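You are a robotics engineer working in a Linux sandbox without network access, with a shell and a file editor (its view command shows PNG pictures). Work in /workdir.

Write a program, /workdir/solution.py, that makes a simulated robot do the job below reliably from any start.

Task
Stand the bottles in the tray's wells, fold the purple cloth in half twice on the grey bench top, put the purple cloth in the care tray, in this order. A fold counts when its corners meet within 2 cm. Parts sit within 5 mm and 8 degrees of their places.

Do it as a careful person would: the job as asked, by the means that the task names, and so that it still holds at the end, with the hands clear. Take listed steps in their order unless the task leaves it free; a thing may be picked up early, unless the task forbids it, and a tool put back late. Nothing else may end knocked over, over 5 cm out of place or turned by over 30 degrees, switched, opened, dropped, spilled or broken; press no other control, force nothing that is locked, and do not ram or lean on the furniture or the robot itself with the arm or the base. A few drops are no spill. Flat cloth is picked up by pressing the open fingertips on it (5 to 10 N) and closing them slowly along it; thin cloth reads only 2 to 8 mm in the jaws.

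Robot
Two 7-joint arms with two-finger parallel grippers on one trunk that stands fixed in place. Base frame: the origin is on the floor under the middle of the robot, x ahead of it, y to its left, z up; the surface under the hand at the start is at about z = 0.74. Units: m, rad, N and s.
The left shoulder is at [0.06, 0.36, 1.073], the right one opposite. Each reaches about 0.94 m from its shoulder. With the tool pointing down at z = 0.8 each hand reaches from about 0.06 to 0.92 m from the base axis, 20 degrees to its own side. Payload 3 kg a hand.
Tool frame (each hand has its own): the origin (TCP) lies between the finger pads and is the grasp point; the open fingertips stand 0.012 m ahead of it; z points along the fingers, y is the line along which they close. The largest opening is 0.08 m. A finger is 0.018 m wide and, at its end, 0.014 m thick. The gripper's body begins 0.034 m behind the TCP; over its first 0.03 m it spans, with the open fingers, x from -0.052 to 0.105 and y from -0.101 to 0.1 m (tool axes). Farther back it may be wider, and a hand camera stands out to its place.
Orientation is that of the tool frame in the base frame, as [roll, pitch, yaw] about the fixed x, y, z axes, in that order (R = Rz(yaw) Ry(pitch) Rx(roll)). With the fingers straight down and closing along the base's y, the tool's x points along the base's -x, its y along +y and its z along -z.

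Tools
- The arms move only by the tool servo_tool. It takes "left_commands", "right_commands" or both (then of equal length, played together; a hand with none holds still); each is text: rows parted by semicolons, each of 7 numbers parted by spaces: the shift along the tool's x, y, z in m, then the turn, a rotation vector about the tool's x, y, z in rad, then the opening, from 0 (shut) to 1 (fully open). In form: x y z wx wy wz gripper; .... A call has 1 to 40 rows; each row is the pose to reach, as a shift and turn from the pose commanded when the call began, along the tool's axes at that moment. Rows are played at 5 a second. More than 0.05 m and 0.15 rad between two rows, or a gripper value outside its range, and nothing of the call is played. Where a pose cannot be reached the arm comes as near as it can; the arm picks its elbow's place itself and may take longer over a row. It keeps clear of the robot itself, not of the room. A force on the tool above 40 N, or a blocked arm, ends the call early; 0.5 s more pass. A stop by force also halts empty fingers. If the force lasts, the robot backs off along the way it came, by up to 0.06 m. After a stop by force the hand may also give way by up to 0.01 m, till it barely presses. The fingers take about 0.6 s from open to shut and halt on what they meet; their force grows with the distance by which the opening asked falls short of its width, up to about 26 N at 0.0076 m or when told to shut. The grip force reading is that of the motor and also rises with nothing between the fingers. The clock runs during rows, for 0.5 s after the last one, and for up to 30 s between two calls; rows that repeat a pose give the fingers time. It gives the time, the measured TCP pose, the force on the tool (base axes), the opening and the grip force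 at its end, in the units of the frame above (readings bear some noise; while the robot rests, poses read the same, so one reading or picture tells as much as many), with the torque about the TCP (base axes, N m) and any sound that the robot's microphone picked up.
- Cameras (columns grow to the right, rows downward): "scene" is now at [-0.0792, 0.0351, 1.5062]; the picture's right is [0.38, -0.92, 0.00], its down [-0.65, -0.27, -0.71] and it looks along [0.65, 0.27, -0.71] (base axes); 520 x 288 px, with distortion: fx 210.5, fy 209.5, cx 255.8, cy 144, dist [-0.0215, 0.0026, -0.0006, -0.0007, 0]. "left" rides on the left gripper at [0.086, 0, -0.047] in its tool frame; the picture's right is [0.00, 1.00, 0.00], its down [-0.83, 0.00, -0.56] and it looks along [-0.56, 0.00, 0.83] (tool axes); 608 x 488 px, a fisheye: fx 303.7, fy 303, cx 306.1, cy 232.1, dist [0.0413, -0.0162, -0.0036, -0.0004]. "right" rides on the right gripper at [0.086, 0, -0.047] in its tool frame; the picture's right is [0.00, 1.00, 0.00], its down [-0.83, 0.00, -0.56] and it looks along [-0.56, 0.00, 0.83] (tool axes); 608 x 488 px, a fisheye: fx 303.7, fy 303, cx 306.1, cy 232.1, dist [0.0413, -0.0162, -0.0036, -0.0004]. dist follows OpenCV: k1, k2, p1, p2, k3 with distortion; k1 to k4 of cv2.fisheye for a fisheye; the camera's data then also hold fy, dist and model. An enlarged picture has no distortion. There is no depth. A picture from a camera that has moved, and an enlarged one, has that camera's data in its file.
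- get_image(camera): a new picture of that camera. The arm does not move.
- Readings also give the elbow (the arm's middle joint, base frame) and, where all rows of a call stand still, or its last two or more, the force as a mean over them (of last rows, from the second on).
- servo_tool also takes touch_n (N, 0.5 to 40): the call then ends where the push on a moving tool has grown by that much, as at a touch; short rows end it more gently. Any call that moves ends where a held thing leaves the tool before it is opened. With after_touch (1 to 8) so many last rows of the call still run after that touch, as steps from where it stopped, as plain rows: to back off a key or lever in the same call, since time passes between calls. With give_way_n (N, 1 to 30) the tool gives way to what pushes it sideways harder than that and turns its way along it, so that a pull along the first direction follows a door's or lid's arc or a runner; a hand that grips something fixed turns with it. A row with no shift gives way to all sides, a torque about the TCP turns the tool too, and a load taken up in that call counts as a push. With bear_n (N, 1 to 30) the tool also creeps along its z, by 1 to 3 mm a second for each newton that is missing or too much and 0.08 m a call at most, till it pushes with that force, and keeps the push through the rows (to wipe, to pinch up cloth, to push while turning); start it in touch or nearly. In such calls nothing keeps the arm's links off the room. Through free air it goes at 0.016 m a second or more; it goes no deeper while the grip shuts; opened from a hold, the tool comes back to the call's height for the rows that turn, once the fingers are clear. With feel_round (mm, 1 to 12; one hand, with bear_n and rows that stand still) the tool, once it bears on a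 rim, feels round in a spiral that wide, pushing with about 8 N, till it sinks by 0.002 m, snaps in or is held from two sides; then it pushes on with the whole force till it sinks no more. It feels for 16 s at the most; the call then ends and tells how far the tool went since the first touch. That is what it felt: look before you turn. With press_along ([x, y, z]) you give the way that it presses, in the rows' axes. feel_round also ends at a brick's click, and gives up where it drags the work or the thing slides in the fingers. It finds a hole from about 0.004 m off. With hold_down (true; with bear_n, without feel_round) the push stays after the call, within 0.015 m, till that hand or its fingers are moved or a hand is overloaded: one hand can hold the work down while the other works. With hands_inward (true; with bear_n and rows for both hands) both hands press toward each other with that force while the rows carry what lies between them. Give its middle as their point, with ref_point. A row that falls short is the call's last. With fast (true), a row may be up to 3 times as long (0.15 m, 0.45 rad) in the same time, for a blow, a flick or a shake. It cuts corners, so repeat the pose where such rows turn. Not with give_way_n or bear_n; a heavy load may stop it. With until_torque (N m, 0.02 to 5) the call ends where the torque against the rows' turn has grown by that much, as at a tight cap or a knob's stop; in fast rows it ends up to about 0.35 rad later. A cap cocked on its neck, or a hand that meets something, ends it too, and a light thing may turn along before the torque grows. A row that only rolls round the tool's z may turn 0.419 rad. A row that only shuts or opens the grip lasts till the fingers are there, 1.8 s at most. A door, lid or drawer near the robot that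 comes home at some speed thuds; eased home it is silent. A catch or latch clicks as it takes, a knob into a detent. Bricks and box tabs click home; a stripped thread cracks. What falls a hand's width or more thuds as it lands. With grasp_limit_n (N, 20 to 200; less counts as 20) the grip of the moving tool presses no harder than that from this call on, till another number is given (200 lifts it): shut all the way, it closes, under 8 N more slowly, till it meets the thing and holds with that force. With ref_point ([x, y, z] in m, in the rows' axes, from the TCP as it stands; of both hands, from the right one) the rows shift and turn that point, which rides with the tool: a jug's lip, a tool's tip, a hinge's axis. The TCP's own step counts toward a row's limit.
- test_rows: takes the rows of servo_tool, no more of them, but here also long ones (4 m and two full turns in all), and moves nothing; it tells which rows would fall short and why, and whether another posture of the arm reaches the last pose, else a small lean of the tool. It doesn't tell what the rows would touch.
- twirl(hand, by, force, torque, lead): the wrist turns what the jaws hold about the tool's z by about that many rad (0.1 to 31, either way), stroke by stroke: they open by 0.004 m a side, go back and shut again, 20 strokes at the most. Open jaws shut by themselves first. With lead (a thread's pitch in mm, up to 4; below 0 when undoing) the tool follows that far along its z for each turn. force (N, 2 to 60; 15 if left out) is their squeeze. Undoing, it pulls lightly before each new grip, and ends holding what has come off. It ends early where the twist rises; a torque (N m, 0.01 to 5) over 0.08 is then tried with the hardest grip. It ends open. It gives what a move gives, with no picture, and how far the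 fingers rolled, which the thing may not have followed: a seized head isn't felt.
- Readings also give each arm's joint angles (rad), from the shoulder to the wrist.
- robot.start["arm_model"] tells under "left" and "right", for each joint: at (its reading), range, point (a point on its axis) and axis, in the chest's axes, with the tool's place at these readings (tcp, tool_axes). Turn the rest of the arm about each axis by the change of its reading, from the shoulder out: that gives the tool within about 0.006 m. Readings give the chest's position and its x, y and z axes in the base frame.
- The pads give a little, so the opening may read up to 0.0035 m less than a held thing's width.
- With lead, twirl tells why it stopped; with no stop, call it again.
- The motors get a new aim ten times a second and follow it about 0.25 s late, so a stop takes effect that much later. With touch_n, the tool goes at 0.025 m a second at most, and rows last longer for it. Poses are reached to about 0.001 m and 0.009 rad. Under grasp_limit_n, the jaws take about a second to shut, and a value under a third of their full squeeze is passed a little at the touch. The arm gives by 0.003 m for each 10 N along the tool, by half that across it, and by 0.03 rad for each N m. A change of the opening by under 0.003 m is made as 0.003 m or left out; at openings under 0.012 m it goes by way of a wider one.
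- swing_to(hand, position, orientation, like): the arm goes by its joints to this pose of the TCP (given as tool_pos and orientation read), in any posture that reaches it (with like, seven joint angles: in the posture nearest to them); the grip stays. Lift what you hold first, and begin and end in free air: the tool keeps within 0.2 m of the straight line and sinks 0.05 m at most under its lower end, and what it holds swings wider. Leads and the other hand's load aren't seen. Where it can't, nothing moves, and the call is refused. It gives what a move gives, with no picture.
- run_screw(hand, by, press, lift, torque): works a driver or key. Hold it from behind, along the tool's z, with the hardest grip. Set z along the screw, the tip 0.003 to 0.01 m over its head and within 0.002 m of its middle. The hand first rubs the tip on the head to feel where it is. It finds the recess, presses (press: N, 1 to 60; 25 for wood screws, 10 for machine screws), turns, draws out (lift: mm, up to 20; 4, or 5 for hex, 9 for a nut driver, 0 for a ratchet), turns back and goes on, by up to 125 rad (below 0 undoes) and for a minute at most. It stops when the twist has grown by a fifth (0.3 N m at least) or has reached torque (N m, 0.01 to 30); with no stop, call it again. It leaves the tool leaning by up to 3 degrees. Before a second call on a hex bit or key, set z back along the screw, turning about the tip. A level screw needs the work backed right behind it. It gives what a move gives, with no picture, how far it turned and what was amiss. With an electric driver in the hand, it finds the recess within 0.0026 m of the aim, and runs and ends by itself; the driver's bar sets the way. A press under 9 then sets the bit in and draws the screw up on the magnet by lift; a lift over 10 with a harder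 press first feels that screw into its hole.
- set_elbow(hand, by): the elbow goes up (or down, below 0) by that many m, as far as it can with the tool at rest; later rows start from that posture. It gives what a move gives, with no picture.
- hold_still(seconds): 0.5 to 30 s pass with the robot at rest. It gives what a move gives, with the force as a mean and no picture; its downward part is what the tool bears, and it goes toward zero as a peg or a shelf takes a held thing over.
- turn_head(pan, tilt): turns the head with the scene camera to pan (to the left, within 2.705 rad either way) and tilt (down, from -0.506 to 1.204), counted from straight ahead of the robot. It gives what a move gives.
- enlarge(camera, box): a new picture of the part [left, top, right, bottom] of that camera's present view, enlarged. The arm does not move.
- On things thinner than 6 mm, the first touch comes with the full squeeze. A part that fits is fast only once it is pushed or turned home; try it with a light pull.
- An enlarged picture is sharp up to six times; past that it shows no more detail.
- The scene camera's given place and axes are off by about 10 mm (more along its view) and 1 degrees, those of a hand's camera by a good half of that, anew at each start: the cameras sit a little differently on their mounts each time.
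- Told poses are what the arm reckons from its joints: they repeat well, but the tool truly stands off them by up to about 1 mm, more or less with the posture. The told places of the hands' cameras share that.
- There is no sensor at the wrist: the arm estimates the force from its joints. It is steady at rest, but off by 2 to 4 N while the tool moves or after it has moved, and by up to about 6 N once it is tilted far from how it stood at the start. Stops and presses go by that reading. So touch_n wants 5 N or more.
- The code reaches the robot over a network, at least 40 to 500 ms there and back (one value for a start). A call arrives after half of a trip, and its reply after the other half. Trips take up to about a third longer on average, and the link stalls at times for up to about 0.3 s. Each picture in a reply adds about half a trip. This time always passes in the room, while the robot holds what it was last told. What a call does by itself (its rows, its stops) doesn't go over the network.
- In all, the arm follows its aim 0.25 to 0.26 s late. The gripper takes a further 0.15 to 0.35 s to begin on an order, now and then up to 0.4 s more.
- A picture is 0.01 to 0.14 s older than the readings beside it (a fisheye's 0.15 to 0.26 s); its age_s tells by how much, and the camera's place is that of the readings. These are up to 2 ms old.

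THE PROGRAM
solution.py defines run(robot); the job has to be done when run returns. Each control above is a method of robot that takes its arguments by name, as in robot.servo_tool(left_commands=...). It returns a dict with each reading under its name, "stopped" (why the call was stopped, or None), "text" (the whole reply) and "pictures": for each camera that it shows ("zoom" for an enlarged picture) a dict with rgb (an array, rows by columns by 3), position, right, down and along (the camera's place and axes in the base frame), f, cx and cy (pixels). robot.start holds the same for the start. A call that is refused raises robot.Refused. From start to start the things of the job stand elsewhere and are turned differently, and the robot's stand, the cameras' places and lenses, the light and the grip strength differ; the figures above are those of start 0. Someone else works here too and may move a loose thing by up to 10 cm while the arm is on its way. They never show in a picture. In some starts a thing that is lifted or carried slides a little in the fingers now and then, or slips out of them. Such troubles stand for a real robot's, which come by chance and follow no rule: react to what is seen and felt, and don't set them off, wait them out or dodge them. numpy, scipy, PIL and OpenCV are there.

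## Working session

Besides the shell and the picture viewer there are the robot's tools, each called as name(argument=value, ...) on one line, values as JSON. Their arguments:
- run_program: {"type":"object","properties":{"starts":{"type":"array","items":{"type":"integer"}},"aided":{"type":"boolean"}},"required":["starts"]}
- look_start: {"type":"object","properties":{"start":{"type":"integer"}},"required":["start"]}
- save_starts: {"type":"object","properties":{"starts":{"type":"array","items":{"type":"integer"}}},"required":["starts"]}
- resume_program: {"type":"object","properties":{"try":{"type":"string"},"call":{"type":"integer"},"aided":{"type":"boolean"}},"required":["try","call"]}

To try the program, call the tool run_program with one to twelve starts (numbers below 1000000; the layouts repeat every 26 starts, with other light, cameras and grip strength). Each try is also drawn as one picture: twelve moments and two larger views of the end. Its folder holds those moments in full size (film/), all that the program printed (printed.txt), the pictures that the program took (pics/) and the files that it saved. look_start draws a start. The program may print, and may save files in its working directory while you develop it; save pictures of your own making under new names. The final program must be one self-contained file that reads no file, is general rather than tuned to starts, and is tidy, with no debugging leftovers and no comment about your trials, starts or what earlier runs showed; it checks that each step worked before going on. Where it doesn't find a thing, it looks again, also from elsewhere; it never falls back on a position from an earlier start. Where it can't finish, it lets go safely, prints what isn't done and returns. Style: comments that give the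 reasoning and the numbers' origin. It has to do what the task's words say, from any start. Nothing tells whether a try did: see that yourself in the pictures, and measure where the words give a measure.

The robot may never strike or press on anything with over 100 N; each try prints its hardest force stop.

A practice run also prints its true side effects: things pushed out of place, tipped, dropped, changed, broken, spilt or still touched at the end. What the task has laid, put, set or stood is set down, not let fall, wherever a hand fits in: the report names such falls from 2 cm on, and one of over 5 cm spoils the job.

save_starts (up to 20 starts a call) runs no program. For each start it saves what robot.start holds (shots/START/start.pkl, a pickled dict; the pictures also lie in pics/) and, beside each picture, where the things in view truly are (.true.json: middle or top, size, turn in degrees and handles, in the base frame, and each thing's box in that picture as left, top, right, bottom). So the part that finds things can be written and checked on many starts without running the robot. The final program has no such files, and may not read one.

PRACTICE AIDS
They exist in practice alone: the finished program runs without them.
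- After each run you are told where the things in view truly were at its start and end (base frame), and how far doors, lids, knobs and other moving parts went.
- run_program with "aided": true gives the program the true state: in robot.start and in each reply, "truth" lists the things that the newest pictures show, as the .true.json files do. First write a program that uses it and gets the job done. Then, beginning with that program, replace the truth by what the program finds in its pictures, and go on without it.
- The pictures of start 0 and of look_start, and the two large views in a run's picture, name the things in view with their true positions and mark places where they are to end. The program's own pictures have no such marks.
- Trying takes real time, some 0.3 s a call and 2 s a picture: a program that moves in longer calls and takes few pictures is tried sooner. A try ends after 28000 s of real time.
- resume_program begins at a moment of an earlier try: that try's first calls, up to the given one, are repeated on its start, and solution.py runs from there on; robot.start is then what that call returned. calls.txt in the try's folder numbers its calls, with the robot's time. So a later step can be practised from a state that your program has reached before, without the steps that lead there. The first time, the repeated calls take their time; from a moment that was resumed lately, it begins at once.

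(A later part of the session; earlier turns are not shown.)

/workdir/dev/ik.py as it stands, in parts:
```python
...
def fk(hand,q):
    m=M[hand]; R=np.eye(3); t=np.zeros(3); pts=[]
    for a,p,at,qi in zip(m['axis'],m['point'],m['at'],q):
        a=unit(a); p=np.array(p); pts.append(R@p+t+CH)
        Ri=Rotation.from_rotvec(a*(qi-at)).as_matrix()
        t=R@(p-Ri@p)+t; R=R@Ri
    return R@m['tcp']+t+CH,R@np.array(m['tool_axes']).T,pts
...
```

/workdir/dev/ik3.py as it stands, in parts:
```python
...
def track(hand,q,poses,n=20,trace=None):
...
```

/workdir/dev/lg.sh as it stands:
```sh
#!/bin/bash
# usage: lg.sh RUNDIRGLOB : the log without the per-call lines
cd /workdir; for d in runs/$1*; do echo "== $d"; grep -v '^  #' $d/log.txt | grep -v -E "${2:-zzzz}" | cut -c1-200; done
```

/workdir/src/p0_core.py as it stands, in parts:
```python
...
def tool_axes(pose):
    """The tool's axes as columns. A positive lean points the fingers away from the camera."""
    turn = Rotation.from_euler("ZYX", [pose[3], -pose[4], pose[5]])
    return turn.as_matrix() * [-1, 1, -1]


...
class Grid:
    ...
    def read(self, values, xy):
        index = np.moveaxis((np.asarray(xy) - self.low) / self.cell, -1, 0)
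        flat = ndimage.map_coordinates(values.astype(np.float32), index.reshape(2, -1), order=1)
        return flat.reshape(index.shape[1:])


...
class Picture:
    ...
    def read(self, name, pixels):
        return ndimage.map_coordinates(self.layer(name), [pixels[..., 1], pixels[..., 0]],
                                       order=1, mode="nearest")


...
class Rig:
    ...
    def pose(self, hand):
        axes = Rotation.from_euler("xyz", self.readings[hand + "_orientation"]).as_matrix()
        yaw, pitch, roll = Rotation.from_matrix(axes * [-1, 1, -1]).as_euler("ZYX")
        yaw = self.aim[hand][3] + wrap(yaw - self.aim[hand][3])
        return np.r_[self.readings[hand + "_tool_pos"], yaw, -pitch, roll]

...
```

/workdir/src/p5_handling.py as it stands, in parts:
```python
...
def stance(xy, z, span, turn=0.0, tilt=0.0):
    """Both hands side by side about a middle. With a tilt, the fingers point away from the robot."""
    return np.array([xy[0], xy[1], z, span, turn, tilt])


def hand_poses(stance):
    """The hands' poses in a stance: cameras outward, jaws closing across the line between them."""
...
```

```bash
cd /workdir && cat > dev/ik4.py <<'EOF'
import sys; A=sys.argv[1:]; sys.argv=sys.argv[:1]; exec(open('/workdir/dev/ik3.py').read())
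RANGE=np.array(M['left']['range'])
def nearest(hand,pose,like):
    Ax=tool_axes(pose); like=np.array(like,float)
    def r(q):
        p,R,_=fk(hand,q); return np.r_[100*(p-pose[:3]),30*Rotation.from_matrix(R.T@Ax).as_rotvec(),0.1*(q-like)]
    return least_squares(r,like).x
def case(kind,E,lane,like,hand='left'):
    H=lambda *a:hand_poses(stance(*a))[hand]
    span={'strip':0.12,'sheet':0.245}[kind]
    P=[H([max(E+0.03,0.40),lane],0.90,0.32,0,0.6),H([E-0.008,lane],0.80,span,0,0.6),H([E-0.008,lane],0.745,span,0,0.6),H([E+0.024,lane],0.775,span,0,0.6),H([E-0.008,lane],0.775,span,0,0.6)]
    if kind=='strip': P+=[H([E+0.05,lane],0.83,span,0,0.47),H([E+0.125,lane],0.88,span,0,0.3),H([E+0.19,lane],0.83,span,0,0.15),H([E+0.25,lane],0.765,span,0,0)]
    else: P+=[H([E+0.10,lane],1.07,span),H([E-0.04,lane],1.08,span),H([E-0.04,lane],0.93,span),H([E+0.1,lane],0.8,span),H([E+0.3,lane],0.768,span)]
    q=nearest(hand,P[0],like); T=[q]; track(hand,q,P,8,T); T=np.array(T)
    m=np.minimum(T-RANGE[:,0],RANGE[:,1]-T).min(0)
    return T,m
if A and A[0]=='1':
  for kind in ('strip','sheet'):
    for like in ([0.4,0.2,0.3,2.7,-2.2,0.5,1.2],[0.0,0.3,0.7,2.7,-2.2,0.6,1.2],[-0.4,0.5,1.0,2.7,-2.3,0.8,1.1],[-0.7,0.7,1.2,2.7,-2.3,1.0,1.0]):
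        print(kind,like)
        for E in (0.30,0.35,0.40,0.45):
            row=[]
            for lane in (-0.09,-0.04,0.0,0.04,0.09):
                T,m=case(kind,E,lane,like); row.append('%5.2f j%d m%.2f q3 %.1f'%(m.min(),m.argmin()+1,T[:,5].min(),T[-1,2]))
            print('  ',E,' | '.join(row))
EOF
time python3 dev/ik4.py 1
```

```text
strip [0.4, 0.2, 0.3, 2.7, -2.2, 0.5, 1.2]
   0.3  0.39 j4 m0.19 q3 0.6 |  0.30 j4 m0.09 q3 0.6 |  0.26 j4 m0.02 q3 0.6 |  0.23 j4 m-0.04 q3 0.5 |  0.10 j4 m-0.15 q3 -0.6
   0.35  0.39 j4 m0.20 q3 0.6 |  0.30 j4 m0.10 q3 0.6 |  0.26 j4 m0.02 q3 0.6 |  0.23 j4 m-0.06 q3 0.5 | -0.33 j6 m-0.90 q3 -0.5
   0.4  0.45 j4 m0.21 q3 0.7 |  0.38 j4 m0.10 q3 0.6 |  0.33 j4 m0.01 q3 0.6 |  0.31 j4 m-0.11 q3 0.6 | -0.50 j6 m-1.08 q3 -0.5
   0.45  0.56 j2 m0.22 q3 0.7 |  0.50 j4 m0.11 q3 0.6 |  0.45 j5 m0.02 q3 0.6 |  0.32 j5 m-0.12 q3 0.6 | -0.80 j6 m-1.38 q3 -1.0
strip [0.0, 0.3, 0.7, 2.7, -2.2, 0.6, 1.2]
   0.3  0.39 j4 m0.30 q3 0.8 |  0.31 j4 m0.17 q3 0.7 |  0.26 j4 m0.08 q3 0.7 |  0.23 j4 m-0.00 q3 0.6 | -0.15 j6 m-0.72 q3 -0.3
   0.35  0.39 j4 m0.33 q3 0.8 |  0.31 j4 m0.20 q3 0.7 |  0.26 j4 m0.11 q3 0.7 |  0.25 j4 m0.02 q3 0.7 |  0.24 j5 m-0.12 q3 0.6
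   0.4  0.46 j4 m0.36 q3 0.8 |  0.38 j4 m0.23 q3 0.8 |  0.34 j4 m0.14 q3 0.7 |  0.32 j4 m0.04 q3 0.7 |  0.21 j5 m-0.10 q3 0.6
   0.45  0.47 j2 m0.40 q3 0.8 |  0.50 j4 m0.27 q3 0.8 |  0.46 j4 m0.17 q3 0.8 |  0.37 j5 m0.07 q3 0.7 |  0.22 j5 m-0.09 q3 0.7
strip [-0.4, 0.5, 1.0, 2.7, -2.3, 0.8, 1.1]
   0.3  0.39 j4 m0.34 q3 0.9 |  0.31 j4 m0.21 q3 0.8 |  0.27 j4 m0.12 q3 0.8 |  0.22 j4 m0.03 q3 0.7 |  0.15 j4 m-0.08 q3 0.1
   0.35  0.39 j4 m0.34 q3 0.9 |  0.31 j4 m0.21 q3 0.9 |  0.27 j4 m0.12 q3 0.8 |  0.27 j4 m0.05 q3 0.8 |  0.24 j4 m-0.07 q3 0.6
   0.4  0.46 j4 m0.41 q3 1.0 |  0.38 j4 m0.25 q3 0.9 |  0.34 j4 m0.16 q3 0.8 |  0.33 j4 m0.09 q3 0.8 |  0.24 j5 m-0.03 q3 0.7
   0.45  0.35 j2 m0.62 q3 1.0 |  0.45 j2 m0.36 q3 0.9 |  0.46 j4 m0.24 q3 0.9 |  0.40 j5 m0.16 q3 0.8 |  0.27 j5 m0.06 q3 0.8
strip [-0.7, 0.7, 1.2, 2.7, -2.3, 1.0, 1.0]
   0.3  0.37 j4 m0.84 q3 1.1 |  0.26 j4 m0.81 q3 1.1 |  0.18 j4 m0.78 q3 1.1 |  0.10 j4 m0.75 q3 1.1 |  0.01 j4 m0.69 q3 1.1
   0.35  0.37 j2 m0.85 q3 1.1 |  0.26 j4 m0.82 q3 1.1 |  0.19 j4 m0.79 q3 1.1 |  0.12 j4 m0.75 q3 1.1 |  0.06 j4 m0.70 q3 1.1
   0.4  0.31 j2 m0.84 q3 1.1 |  0.34 j4 m0.80 q3 1.1 |  0.27 j4 m0.76 q3 1.1 |  0.21 j4 m0.73 q3 1.1 |  0.16 j4 m0.67 q3 1.1
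   0.45  0.25 j2 m0.83 q3 1.2 |  0.30 j2 m0.77 q3 1.1 |  0.34 j2 m0.72 q3 1.1 |  0.36 j4 m0.67 q3 1.1 |  0.30 j5 m0.59 q3 1.1
sheet [0.4, 0.2, 0.3, 2.7, -2.2, 0.5, 1.2]
   0.3  0.28 j4 m0.34 q3 0.2 |  0.15 j4 m0.26 q3 0.0 |  0.06 j4 m0.21 q3 -0.1 | -0.03 j4 m0.15 q3 -0.1 | -0.12 j4 m0.04 q3 -0.3
   0.35  0.37 j4 m0.34 q3 0.3 |  0.25 j4 m0.26 q3 0.1 |  0.16 j4 m0.20 q3 0.0 |  0.08 j4 m0.15 q3 -0.1 | -0.00 j4 m0.08 q3 -0.1
   0.4  0.45 j4 m0.35 q3 0.3 |  0.36 j4 m0.26 q3 0.2 |  0.28 j4 m0.20 q3 0.1 |  0.20 j4 m0.15 q3 0.0 |  0.13 j4 m0.09 q3 -0.1
   0.45  0.57 j4 m0.34 q3 0.4 |  0.48 j4 m0.26 q3 0.3 |  0.40 j4 m0.20 q3 0.2 |  0.33 j4 m0.14 q3 0.1 |  0.27 j4 m0.07 q3 -0.0
sheet [0.0, 0.3, 0.7, 2.7, -2.2, 0.6, 1.2]
   0.3  0.29 j4 m0.32 q3 0.4 |  0.16 j4 m0.22 q3 0.2 |  0.06 j4 m0.16 q3 0.0 | -0.03 j4 m0.10 q3 -0.2 | -0.14 j4 m0.03 q3 -0.3
   0.35  0.38 j4 m0.35 q3 0.5 |  0.25 j4 m0.25 q3 0.3 |  0.17 j4 m0.17 q3 0.2 |  0.09 j4 m0.10 q3 0.1 | -0.00 j4 m0.00 q3 -0.2
   0.4  0.46 j4 m0.37 q3 0.7 |  0.36 j4 m0.27 q3 0.5 |  0.28 j4 m0.20 q3 0.4 |  0.21 j4 m0.13 q3 0.3 |  0.14 j4 m0.06 q3 0.3
   0.45  0.37 j3 m0.40 q3 2.5 |  0.48 j4 m0.29 q3 0.6 |  0.41 j4 m0.22 q3 0.5 |  0.34 j4 m0.16 q3 0.4 |  0.27 j4 m0.09 q3 0.3
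sheet [-0.4, 0.5, 1.0, 2.7, -2.3, 0.8, 1.1]
   0.3  0.29 j4 m0.28 q3 0.4 |  0.16 j4 m0.20 q3 0.2 |  0.06 j4 m0.12 q3 0.0 | -0.03 j4 m0.05 q3 -0.2 | -0.80 j6 m-1.38 q3 2.1
   0.35  0.38 j3 m0.34 q3 2.5 |  0.26 j4 m0.21 q3 0.5 |  0.17 j4 m0.12 q3 0.3 |  0.08 j4 m0.05 q3 -0.1 |  0.01 j4 m-0.03 q3 -0.4
   0.4  0.46 j4 m0.41 q3 0.7 |  0.37 j4 m0.25 q3 0.6 |  0.29 j4 m0.16 q3 0.5 |  0.22 j4 m0.09 q3 0.5 |  0.15 j4 m0.04 q3 0.5
   0.45  0.42 j2 m0.62 q3 0.8 |  0.49 j4 m0.36 q3 0.6 |  0.37 j3 m0.24 q3 2.5 |  0.36 j4 m0.16 q3 0.6 |  0.28 j4 m0.09 q3 0.5
sheet [-0.7, 0.7, 1.2, 2.7, -2.3, 1.0, 1.0]
   0.3  0.34 j4 m0.86 q3 1.0 |  0.22 j4 m0.81 q3 1.0 |  0.13 j4 m0.75 q3 1.0 |  0.04 j4 m0.68 q3 1.0 | -0.06 j4 m0.54 q3 0.9
   0.35  0.37 j4 m0.91 q3 1.0 |  0.26 j4 m0.86 q3 1.0 |  0.18 j4 m0.82 q3 1.0 |  0.11 j4 m0.78 q3 1.0 |  0.04 j4 m0.69 q3 1.0
   0.4  0.42 j2 m0.95 q3 1.0 |  0.34 j4 m0.90 q3 1.0 |  0.27 j4 m0.86 q3 1.0 |  0.21 j4 m0.81 q3 1.0 |  0.16 j4 m0.72 q3 1.0
   0.45  0.33 j2 m0.93 q3 1.0 |  0.39 j2 m0.85 q3 1.0 |  0.41 j4 m0.80 q3 1.0 |  0.36 j4 m0.73 q3 0.9 |  0.31 j4 m0.61 q3 0.9
real	0m12.865s
user	0m12.989s
sys	0m0.052s
```

```bash
cd /workdir && cat > dev/ik5.py <<'EOF'
import sys; sys.argv=sys.argv[:1]; exec(open('/workdir/dev/ik4.py').read())
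for kind,E,lane in (('strip',0.30,0.0),('strip',0.45,0.09),('sheet',0.35,0.09),('sheet',0.45,-0.09)):
    T,m=case(kind,E,lane,[-0.7,0.7,1.2,2.7,-2.3,1.0,1.0]); print(kind,E,lane)
    for q in T[::8]: 
        p,R,pts=fk('left',q); print('  ',q,'tcp',p,'elbow',pts[3],'wrist',pts[4])
EOF
python3 dev/ik5.py
```

```text
strip 0.3 0.0
   [-1.31  0.84  1.73  2.85 -1.91  0.99  0.33] tcp [0.4  0.16 0.9 ] elbow [0.2  0.56 1.29] wrist [0.31 0.24 1.09]
   [-0.59  0.91  1.29  2.82 -2.24  1.16  0.99] tcp [0.29 0.06 0.8 ] elbow [0.32 0.44 1.25] wrist [0.24 0.15 1.  ]
   [-0.42  1.    1.08  2.74 -2.4   1.21  1.07] tcp [0.29 0.06 0.75] elbow [0.35 0.41 1.21] wrist [0.24 0.14 0.95]
   [-0.54  0.94  1.17  2.73 -2.33  1.11  0.98] tcp [0.32 0.06 0.77] elbow [0.33 0.44 1.23] wrist [0.27 0.15 0.97]
   [-0.5   0.94  1.19  2.78 -2.32  1.18  1.04] tcp [0.29 0.06 0.77] elbow [0.34 0.42 1.23] wrist [0.24 0.15 0.98]
   [-0.77  0.88  1.36  2.71 -2.07  0.91  0.71] tcp [0.35 0.06 0.83] elbow [0.3  0.48 1.26] wrist [0.31 0.17 1.02]
   [-0.9   0.91  1.44  2.55 -1.66  0.79  0.23] tcp [0.42 0.06 0.88] elbow [0.28 0.51 1.26] wrist [0.38 0.18 1.06]
   [-0.76  1.06  1.25  2.32 -1.53  0.79 -0.04] tcp [0.49 0.06 0.83] elbow [0.32 0.5  1.2 ] wrist [0.46 0.19 1.01]
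   [-0.64  1.25  1.12  2.04 -1.39  0.85 -0.31] tcp [0.55 0.06 0.76] elbow [0.35 0.48 1.14] wrist [0.52 0.18 0.95]
strip 0.45 0.09
   [-1.52  0.65  1.6   2.72 -1.99  0.62  0.16] tcp [0.48 0.25 0.9 ] elbow [0.15 0.54 1.33] wrist [0.37 0.34 1.08]
   [-0.99  0.95  1.19  2.65 -2.41  0.84  0.61] tcp [0.44 0.15 0.8 ] elbow [0.27 0.55 1.23] wrist [0.37 0.26 0.98]
   [-0.88  1.06  1.03  2.59 -2.57  0.89  0.66] tcp [0.44 0.15 0.75] elbow [0.3  0.54 1.19] wrist [0.37 0.26 0.93]
   [-0.91  1.01  1.1   2.54 -2.46  0.82  0.59] tcp [0.47 0.15 0.78] elbow [0.29 0.54 1.21] wrist [0.4  0.26 0.95]
   [-0.93  1.    1.11  2.63 -2.49  0.86  0.64] tcp [0.44 0.15 0.78] elbow [0.29 0.55 1.21] wrist [0.37 0.26 0.96]
   [-0.98  0.89  1.21  2.49 -2.06  0.64  0.31] tcp [0.5  0.15 0.83] elbow [0.27 0.54 1.25] wrist [0.43 0.27 1.01]
   [-0.96  0.9   1.27  2.29 -1.47  0.66 -0.24] tcp [0.57 0.15 0.88] elbow [0.28 0.53 1.25] wrist [0.49 0.27 1.05]
   [-0.79  1.1   1.16  2.   -1.3   0.78 -0.5 ] tcp [0.64 0.15 0.83] elbow [0.32 0.52 1.19] wrist [0.57 0.26 1.01]
   [-0.6   1.32  1.09  1.63 -1.16  0.93 -0.75] tcp [0.7  0.15 0.77] elbow [0.36 0.48 1.12] wrist [0.64 0.25 0.96]
sheet 0.35 0.09
   [-1.76  0.89  1.77  2.98 -2.02  0.84  0.11] tcp [0.4  0.25 0.9 ] elbow [0.09 0.61 1.29] wrist [0.29 0.34 1.08]
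   [-1.23  0.85  1.32  2.98 -2.39  1.04  0.57] tcp [0.34 0.21 0.8 ] elbow [0.22 0.57 1.27] wrist [0.26 0.29 1.  ]
   [-1.    0.94  1.04  2.9  -2.57  1.12  0.66] tcp [0.34 0.21 0.75] elbow [0.27 0.56 1.23] wrist [0.27 0.28 0.95]
   [-1.1   0.88  1.17  2.87 -2.46  1.02  0.57] tcp [0.37 0.21 0.77] elbow [0.25 0.56 1.25] wrist [0.3  0.29 0.97]
   [-1.11  0.87  1.18  2.95 -2.48  1.07  0.63] tcp [0.34 0.21 0.78] elbow [0.24 0.56 1.25] wrist [0.27 0.28 0.97]
   [-1.53  0.89  2.09  2.43 -0.77  1.35 -0.58] tcp [0.45 0.21 1.07] elbow [0.14 0.58 1.3 ] wrist [0.4  0.29 1.28]
   [-1.72  1.16  2.43  2.73 -0.64  1.48 -0.41] tcp [0.31 0.21 1.08] elbow [0.07 0.63 1.26] wrist [0.27 0.29 1.29]
   [-1.74  0.97  2.06  2.96 -0.98  1.06 -0.35] tcp [0.31 0.21 0.93] elbow [0.09 0.61 1.28] wrist [0.28 0.3  1.14]
   [-0.99  0.73  1.15  2.54 -1.26  0.69 -0.36] tcp [0.45 0.21 0.8 ] elbow [0.25 0.51 1.29] wrist [0.42 0.29 1.01]
   [-0.66  1.06  0.96  1.87 -1.15  0.9  -0.66] tcp [0.65 0.21 0.77] elbow [0.34 0.49 1.19] wrist [0.6  0.28 0.97]
sheet 0.45 -0.09
   [-0.8   0.72  1.44  2.48 -1.8   0.93  0.34] tcp [0.48 0.07 0.9 ] elbow [0.27 0.46 1.3 ] wrist [0.39 0.15 1.09]
   [-0.45  0.88  1.15  2.43 -2.03  1.05  0.59] tcp [0.44 0.03 0.8 ] elbow [0.33 0.41 1.25] wrist [0.37 0.11 1.  ]
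   [-0.35  1.    1.02  2.37 -2.16  1.07  0.65] tcp [0.44 0.03 0.75] elbow [0.36 0.39 1.21] wrist [0.37 0.1  0.95]
   [-0.41  0.95  1.06  2.33 -2.09  1.02  0.56] tcp [0.47 0.03 0.78] elbow [0.35 0.4  1.22] wrist [0.4  0.11 0.97]
   [-0.4   0.93  1.09  2.4  -2.09  1.06  0.62] tcp [0.44 0.03 0.78] elbow [0.34 0.4  1.23] wrist [0.37 0.1  0.97]
   [-0.66  0.86  1.61  1.85 -0.87  1.42 -0.42] tcp [0.55 0.03 1.07] elbow [0.3  0.44 1.28] wrist [0.51 0.11 1.28]
   [-0.91  0.85  1.93  2.22 -0.8   1.38 -0.2 ] tcp [0.41 0.03 1.08] elbow [0.26 0.49 1.3 ] wrist [0.39 0.12 1.29]
   [-0.78  0.85  1.57  2.37 -1.02  1.08 -0.12] tcp [0.41 0.03 0.93] elbow [0.29 0.47 1.28] wrist [0.4  0.12 1.14]
   [-0.44  1.07  1.11  1.96 -1.21  0.99 -0.28] tcp [0.55 0.03 0.8 ] elbow [0.36 0.42 1.19] wrist [0.53 0.12 1.01]
   [-0.09  1.4   1.01  1.04 -1.12  1.19 -0.75] tcp [0.75 0.03 0.77] elbow [0.38 0.32 1.08] wrist [0.69 0.1  0.97]
```

```bash
cd /workdir && dev/lg.sh 055_start47 'stands_in|plan_c|^ \[' | cut -c1-220 | head -120
```

```text
== runs/055_start47
spot_tray () -> [0.672 0.436 0.838]
spot_tray () -> [0.672 0.444 0.838]
fit_mounts ([0.672 0.444 0.838]) -> ([0.677 0.436 3.956], {left: [-0.007  0.002  0.006 -0.005  0.004  0.004], right: [ 0.009  0.004  0.005  0.    -0.003  0.002]}, 0.8123)
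spot_bottle (pol) -> ([ 0.824 -0.216  0.74 ], [0. 0. 1.])
spot_bottle (cle) -> ([ 0.672 -0.096  0.74 ], [0. 0. 1.])
spot_bottle (oil) -> ([ 0.796 -0.092  0.74 ], [0. 0. 1.])
relay_place (pol) -> [ 0.584 -0.148]
fit_bottle (pol, [ 0.824 -0.216]) -> ([ 0.819 -0.219], 0.7955)
fit_bottle (pol, [ 0.819 -0.219]) -> ([ 0.82 -0.22], 0.7727)
CARRY right polish bottle [15, 15, 15, 15, 15, 15, 15, 15, 15, 15, 15, 15, 15, 15]
spot_bottle (pol) -> ([ 0.584 -0.148  0.74 ], [0. 0. 1.])
spot_bottle (cle) -> ([ 0.68  -0.096  0.74 ], [0. 0. 1.])
spot_bottle (oil) -> ([ 0.796 -0.092  0.74 ], [0. 0. 1.])
fit_bottle (pol, [ 0.584 -0.148]) -> ([ 0.583 -0.147], 0.7386)
CARRY left polish bottle [15, 15, 15, 15, 15, 15, 15, 15, 15, 15, 15, 15, 15, 15, 15, 15, 15, 15, 15, 15, 15, 25, 45, 45, 45, 45, 45, 25, 15, 25, 45, 45, 45, 45, 45, 45]
fit_tray ([0.677 0.436 3.956]) -> ([0.673 0.433 3.954], 0.4138)
set_in_well (pol, [0.803 0.41  0.848 0.067 0.    0.   ]) -> False
CARRY left polish bottle [45, 45, 45, 45, 45, 25, 15, 25, 45, 45, 45, 45, 45, 25, 15, 15, 15, 15, 15, 15, 15, 15, 15, 15, 15, 15, 15, 15, 15, 15, 15, 15, 15, 15, 15, 15]
fit_tray ([0.677 0.436 3.956]) -> ([0.677 0.436 3.956], 0.8986)
SETBACK the polish bottle would not go into its well #69
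spot_bottle (pol) -> ([ 0.584 -0.148  0.74 ], [0. 0. 1.])
spot_bottle (cle) -> ([ 0.672 -0.096  0.74 ], [0. 0. 1.])
spot_bottle (oil) -> ([ 0.796 -0.092  0.74 ], [0. 0. 1.])
fit_bottle (pol, [ 0.584 -0.148]) -> ([ 0.582 -0.147], 0.7386)
CARRY left polish bottle [15, 15, 15, 15, 15, 15, 15, 15, 15, 15, 15, 15, 15, 15, 15, 15, 15, 15, 15, 15, 15, 25, 45, 45, 45, 45, 45, 25, 15, 25, 45, 45, 45, 45, 45, 45]
fit_tray ([0.677 0.436 3.956]) -> ([0.673 0.433 3.954], 0.4253)
set_in_well (pol, [0.803 0.41  0.848 0.067 0.    0.   ]) -> False
CARRY left polish bottle [45, 45, 45, 45, 45, 25, 15, 25, 45, 45, 45, 45, 45, 25, 15, 15, 15, 15, 15, 15, 15, 15, 15, 15, 15, 15, 15, 15, 15, 15, 15, 15, 15, 15, 15, 15]
fit_tray ([0.677 0.436 3.956]) -> ([0.677 0.436 3.955], 0.8841)
SETBACK the polish bottle would not go into its well #90
spot_bottle (pol) -> ([ 0.584 -0.144  0.74 ], [0. 0. 1.])
spot_bottle (cle) -> ([ 0.68  -0.096  0.74 ], [0. 0. 1.])
spot_bottle (oil) -> ([ 0.796 -0.092  0.74 ], [0. 0. 1.])
fit_bottle (pol, [ 0.584 -0.144]) -> ([ 0.581 -0.145], 0.7500)
CARRY left polish bottle [15, 15, 15, 15, 15, 15, 15, 15, 15, 15, 15, 15, 15, 15, 15, 15, 15, 15, 15, 15, 15, 25, 45, 45, 45, 45, 45, 25, 15, 25, 45, 45, 45, 45, 45, 45]
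SETBACK stopped in row 25 (left hand): the held thing left the tool; the commanded pose is now the measured one #104
spot_bottle (pol) -> ([0.564 0.284 0.74 ], [0. 0. 1.])
spot_bottle (cle) -> ([ 0.672 -0.1    0.74 ], [0. 0. 1.])
spot_bottle (oil) -> ([ 0.796 -0.092  0.74 ], [0. 0. 1.])
fit_bottle (pol, [0.564 0.284]) -> ([0.562 0.287], 0.6364)
CARRY left polish bottle [15, 25, 45, 45, 45, 45, 45, 25, 15, 15, 15, 15, 25, 45, 45, 45, 45, 45]
fit_tray ([0.677 0.436 3.955]) -> ([0.673 0.432 3.954], 0.4483)
set_in_well (pol, [0.804 0.41  0.848 0.067 0.    0.   ]) -> False
CARRY left polish bottle [45, 45, 45, 45, 25, 15, 15, 15, 25, 45, 45, 45, 45, 45, 25, 15, 15]
fit_tray ([0.677 0.436 3.955]) -> ([0.677 0.436 3.956], 0.8913)
SETBACK the polish bottle would not go into its well #125
spot_bottle (pol) -> ([0.564 0.284 0.74 ], [0. 0. 1.])
spot_bottle (cle) -> ([ 0.672 -0.096  0.74 ], [0. 0. 1.])
spot_bottle (oil) -> ([ 0.796 -0.092  0.74 ], [0. 0. 1.])
fit_bottle (pol, [0.564 0.284]) -> ([0.561 0.288], 0.6705)
fit_bottle (pol, [0.561 0.288]) -> ([0.561 0.288], 0.6705)
CARRY left polish bottle [25, 45, 45, 45, 45, 45, 25, 15, 15, 15, 15, 15, 25, 45, 45, 45, 45, 45]
fit_tray ([0.677 0.436 3.956]) -> ([0.677 0.436 3.953], 0.7528)
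fit_tilted_bottle (pol, [0.803 0.409 0.785], [0. 0. 1.]) -> ([0.802 0.41  0.788], [-0.012 -0.008  1.   ], 0.9038)
set_in_well (pol, [0.804 0.41  0.848 0.067 0.    0.   ]) -> True
spot_bottle (cle) -> ([ 0.672 -0.096  0.74 ], [0. 0. 1.])
spot_bottle (oil) -> ([ 0.796 -0.092  0.74 ], [0. 0. 1.])
fit_bottle (cle, [ 0.672 -0.096]) -> ([ 0.681 -0.096], 0.7614)
fit_bottle (cle, [ 0.681 -0.096]) -> ([ 0.681 -0.096], 0.7727)
CARRY left cleaner bottle [15, 15, 15, 15, 15, 15, 15, 15, 15, 15, 15, 15, 15, 15, 15, 15, 15, 15, 25, 45, 45, 45, 45, 45, 45, 45, 45]
fit_tray ([0.677 0.436 3.953]) -> ([0.676 0.436 3.955], 0.4062)
fit_tilted_bottle (cle, [0.753 0.357 0.784], [0. 0. 1.]) -> ([0.752 0.357 0.787], [-0.023  0.003  1.   ], 0.8654)
set_in_well (cle, [ 0.754  0.357  0.836 -0.004  0.     0.   ]) -> True
spot_bottle (oil) -> ([ 0.796 -0.092  0.74 ], [0. 0. 1.])
relay_place (oil) -> [ 0.672 -0.056]
fit_bottle (oil, [ 0.796 -0.092]) -> ([ 0.799 -0.089], 0.8182)
fit_bottle (oil, [ 0.799 -0.089]) -> ([ 0.799 -0.089], 0.7955)
CARRY right oil bottle [15, 15, 15, 15, 15, 15, 15, 15, 15]
spot_bottle (oil) -> ([ 0.668 -0.056  0.74 ], [0. 0. 1.])
fit_bottle (oil, [ 0.668 -0.056]) -> ([ 0.671 -0.055], 0.7614)
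CARRY left oil bottle [15, 15, 15, 15, 15, 15, 15, 15, 15, 15, 15, 15, 15, 15, 15, 15, 25, 45, 45, 45, 45, 45]
fit_tray ([0.676 0.436 3.955]) -> ([0.679 0.438 3.957], 0.2394)
set_in_well (oil, [0.707 0.308 0.824 0.119 0.    0.   ]) -> False
CARRY left oil bottle [45, 45, 45, 45, 25, 15, 15, 15, 15, 15, 15, 15, 15, 15, 15, 15, 15, 15, 15, 15, 15, 15]
fit_tray ([0.676 0.436 3.955]) -> ([0.677 0.436 3.956], 0.6159)
SETBACK the oil bottle would not go into its well #209
spot_bottle (oil) -> ([ 0.668 -0.056  0.74 ], [0. 0. 1.])
fit_bottle (oil, [ 0.668 -0.056]) -> ([ 0.671 -0.055], 0.7727)
CARRY left oil bottle [15, 15, 15, 15, 15, 15, 15, 15, 15, 15, 15, 15, 15, 15, 15, 15, 25, 45, 45, 45, 45, 45]
SETBACK stopped in row 5 (left hand): the held thing left the tool; the commanded pose is now the measured one #223
spot_bottle (oil) -> ([ 0.655 -0.101  0.753], [0.987 0.159 0.   ])
fit_tilted_bottle (oil, [ 0.655 -0.101  0.753], [0.987 0.159 0.   ]) -> ([ 0.653 -0.097  0.753], [0.982 0.106 0.156], 0.3580)
fit_tilted_bottle (oil, [ 0.697 -0.094  0.733], [0. 0. 1.]) -> ([ 0.697 -0.098  0.725], [0.246 0.171 0.954], 0.1534)
relay_place (oil) -> [ 0.612 -0.032]
plan_righting (oil, [ 0.653 -0.097  0.753], [0.982 0.106 0.156]) -> (right, [ 0.731 -0.089  0.765  3.249  0.     0.   ], [ 0.612 -0.032  0.819 -0.864 -1.414  0.   ])
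SHORT #240 right hand out of reach, approached as far as the arm can: row 26 (row 26: the arm is stretched; short by 0.003 m and 0.105 rad) [ 0.46  1.35  0.46  0.46 -0.8   2.02 -0.52]
SETBACK row 1 steps farther than a row can; nothing moved #240
SHORT #241 right hand out of reach, approached as far as the arm can: row 8 (row 8: the arm is stretched; short by 0.01 m and 0.0 rad) [ 0.51  1.43  0.28  0.43 -0.64  1.94 -0.52]
SHORT #243 right hand out of reach, approached as far as the arm can: row 1 (row 1: the arm is stretched; short by 0.013 m and 0.0 rad) [ 0.51  1.41  0.28  0.45 -0.63  1.93 -0.52]
SHORT #245 right hand out of reach, approached as far as the arm can: row 1 (row 1: the arm is stretched; short by 0.013 m and 0.0 rad) [ 0.52  1.42  0.24  0.44 -0.6   1.94 -0.52]
SHORT #246 right hand out of reach, approached as far as the arm can: row 1 (row 1: the arm is stretched; short by 0.012 m and 0.0 rad) [ 0.53  1.38  0.18  0.49 -0.55  1.91 -0.53]
SHORT #247 right hand out of reach, approached as far as the arm can: row 5 (row 5: the arm is stretched; short by 0.011 m and 0.0 rad) [ 0.64  1.18 -0.17  0.49 -0.27  2.07 -0.67]
SHORT #248 right hand out of reach, approached as far as the arm can: row 1 (row 1: the arm is stretched; short by 0.008 m and 0.0 rad) [ 0.64  1.18 -0.17  0.49 -0.27  2.08 -0.67]
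SHORT #249 right hand out of reach, approached as far as the arm can: row 1 (row 1: the arm is stretched; short by 0.006 m and 0.0 rad) [ 0.64  1.17 -0.17  0.48 -0.27  2.08 -0.67]
SETBACK a hand fell short of its pose #249
SHORT #252 right hand out of reach, approached as far as the arm can: row 1 (row 1: the arm is stretched; short by 0.011 m and 0.0 rad) [ 0.72  1.14 -0.42  0.54 -0.08  2.06 -0.74]
SHORT #253 right hand out of reach, approached as far as the arm can: row 1 (row 1: the arm is stretched; short by 0.008 m and 0.0 rad) [ 0.71  1.16 -0.43  0.49 -0.07  2.1  -0.74]
SHORT #254 right hand out of reach, approached as far as the arm can: row 1 (row 1: the arm is stretched; short by 0.006 m and 0.0 rad) [ 0.71  1.16 -0.43  0.48 -0.07  2.1  -0.74]
SETBACK a hand fell short of its pose #254
spot_bottle (oil) -> ([0.7   0.002 0.753], [-0.525 -0.851  0.   ])
fit_tilted_bottle (oil, [0.7   0.002 0.753], [-0.525 -0.851  0.   ]) -> ([0.698 0.006 0.752], [-0.411 -0.911 -0.033], 0.7784)
fit_tilted_bottle (oil, [ 0.678 -0.035  0.733], [0. 0. 1.]) -> ([ 0.679 -0.037  0.761], [-0.394  0.274  0.877], 0.2045)
relay_place (oil) -> [ 0.592 -0.02 ]
plan_righting (oil, [0.698 0.006 0.752], [-0.411 -0.911 -0.033]) -> (right, [ 0.666 -0.066  0.756  1.147  0.25   0.   ], [ 0.592 -0.02   0.819  3.769 -1.354  0.   ])
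SHORT #272 right hand out of reach, approached as far as the arm can: row 31 (row 31: joint 5 at its end (1 is at the shoulder); short by 0.003 m and 0.122 rad) [ 0.67  0.47 -0.08  2.17 -2.86  0.71 -0
SHORT #273 right hand out of reach, approached as far as the arm can: row 2 (row 2: joint 5 at its end (1 is at the shoulder); short by 0.002 m and 0.105 rad) [ 0.32  0.48  0.26  2.19 -2.86  0.76 -0.2
SHORT #274 right hand out of reach, approached as far as the arm can: row 2 (row 2: joint 5 at its end (1 is at the shoulder); short by 0.002 m and 0.105 rad) [ 0.42  0.47  0.17  2.19 -2.86  0.75 -0.2
SETBACK a hand fell short of its pose #274
spot_bottle (oil) -> ([ 0.588 -0.024  0.74 ], [0. 0. 1.])
fit_bottle (oil, [ 0.588 -0.024]) -> ([ 0.59  -0.022], 0.7614)
CARRY left oil bottle [15, 15, 15, 15, 15, 15, 15, 15, 15, 15, 15, 15, 15, 25, 45, 45, 45, 45, 45]
fit_tray ([0.677 0.436 3.956]) -> ([0.677 0.435 3.947], 0.3099)
fit_tilted_bottle (oil, [0.708 0.308 0.785], [0. 0. 1.]) -> ([0.709 0.309 0.784], [-0.002 -0.011  1.   ], 0.8846)
fit_tray ([0.677 0.435 3.947]) -> ([0.678 0.435 3.94 ], 0.2535)
set_in_well (oil, [0.708 0.308 0.824 0.12  0.    0.   ]) -> False
CARRY left oil bottle [45, 45, 45, 45, 25, 15, 15, 15, 15, 15, 15, 15, 15, 15, 15, 15, 15, 15, 15]
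SETBACK stopped in row 19 (left hand): the held thing left the tool; the commanded pose is now the measured one #301
spot_bottle (pol) -> ([0.82  0.416 0.74 ], [0. 0. 1.])
spot_bottle (oil) -> ([0.6   0.073 0.753], [-0.23  -0.973  0.   ])
```

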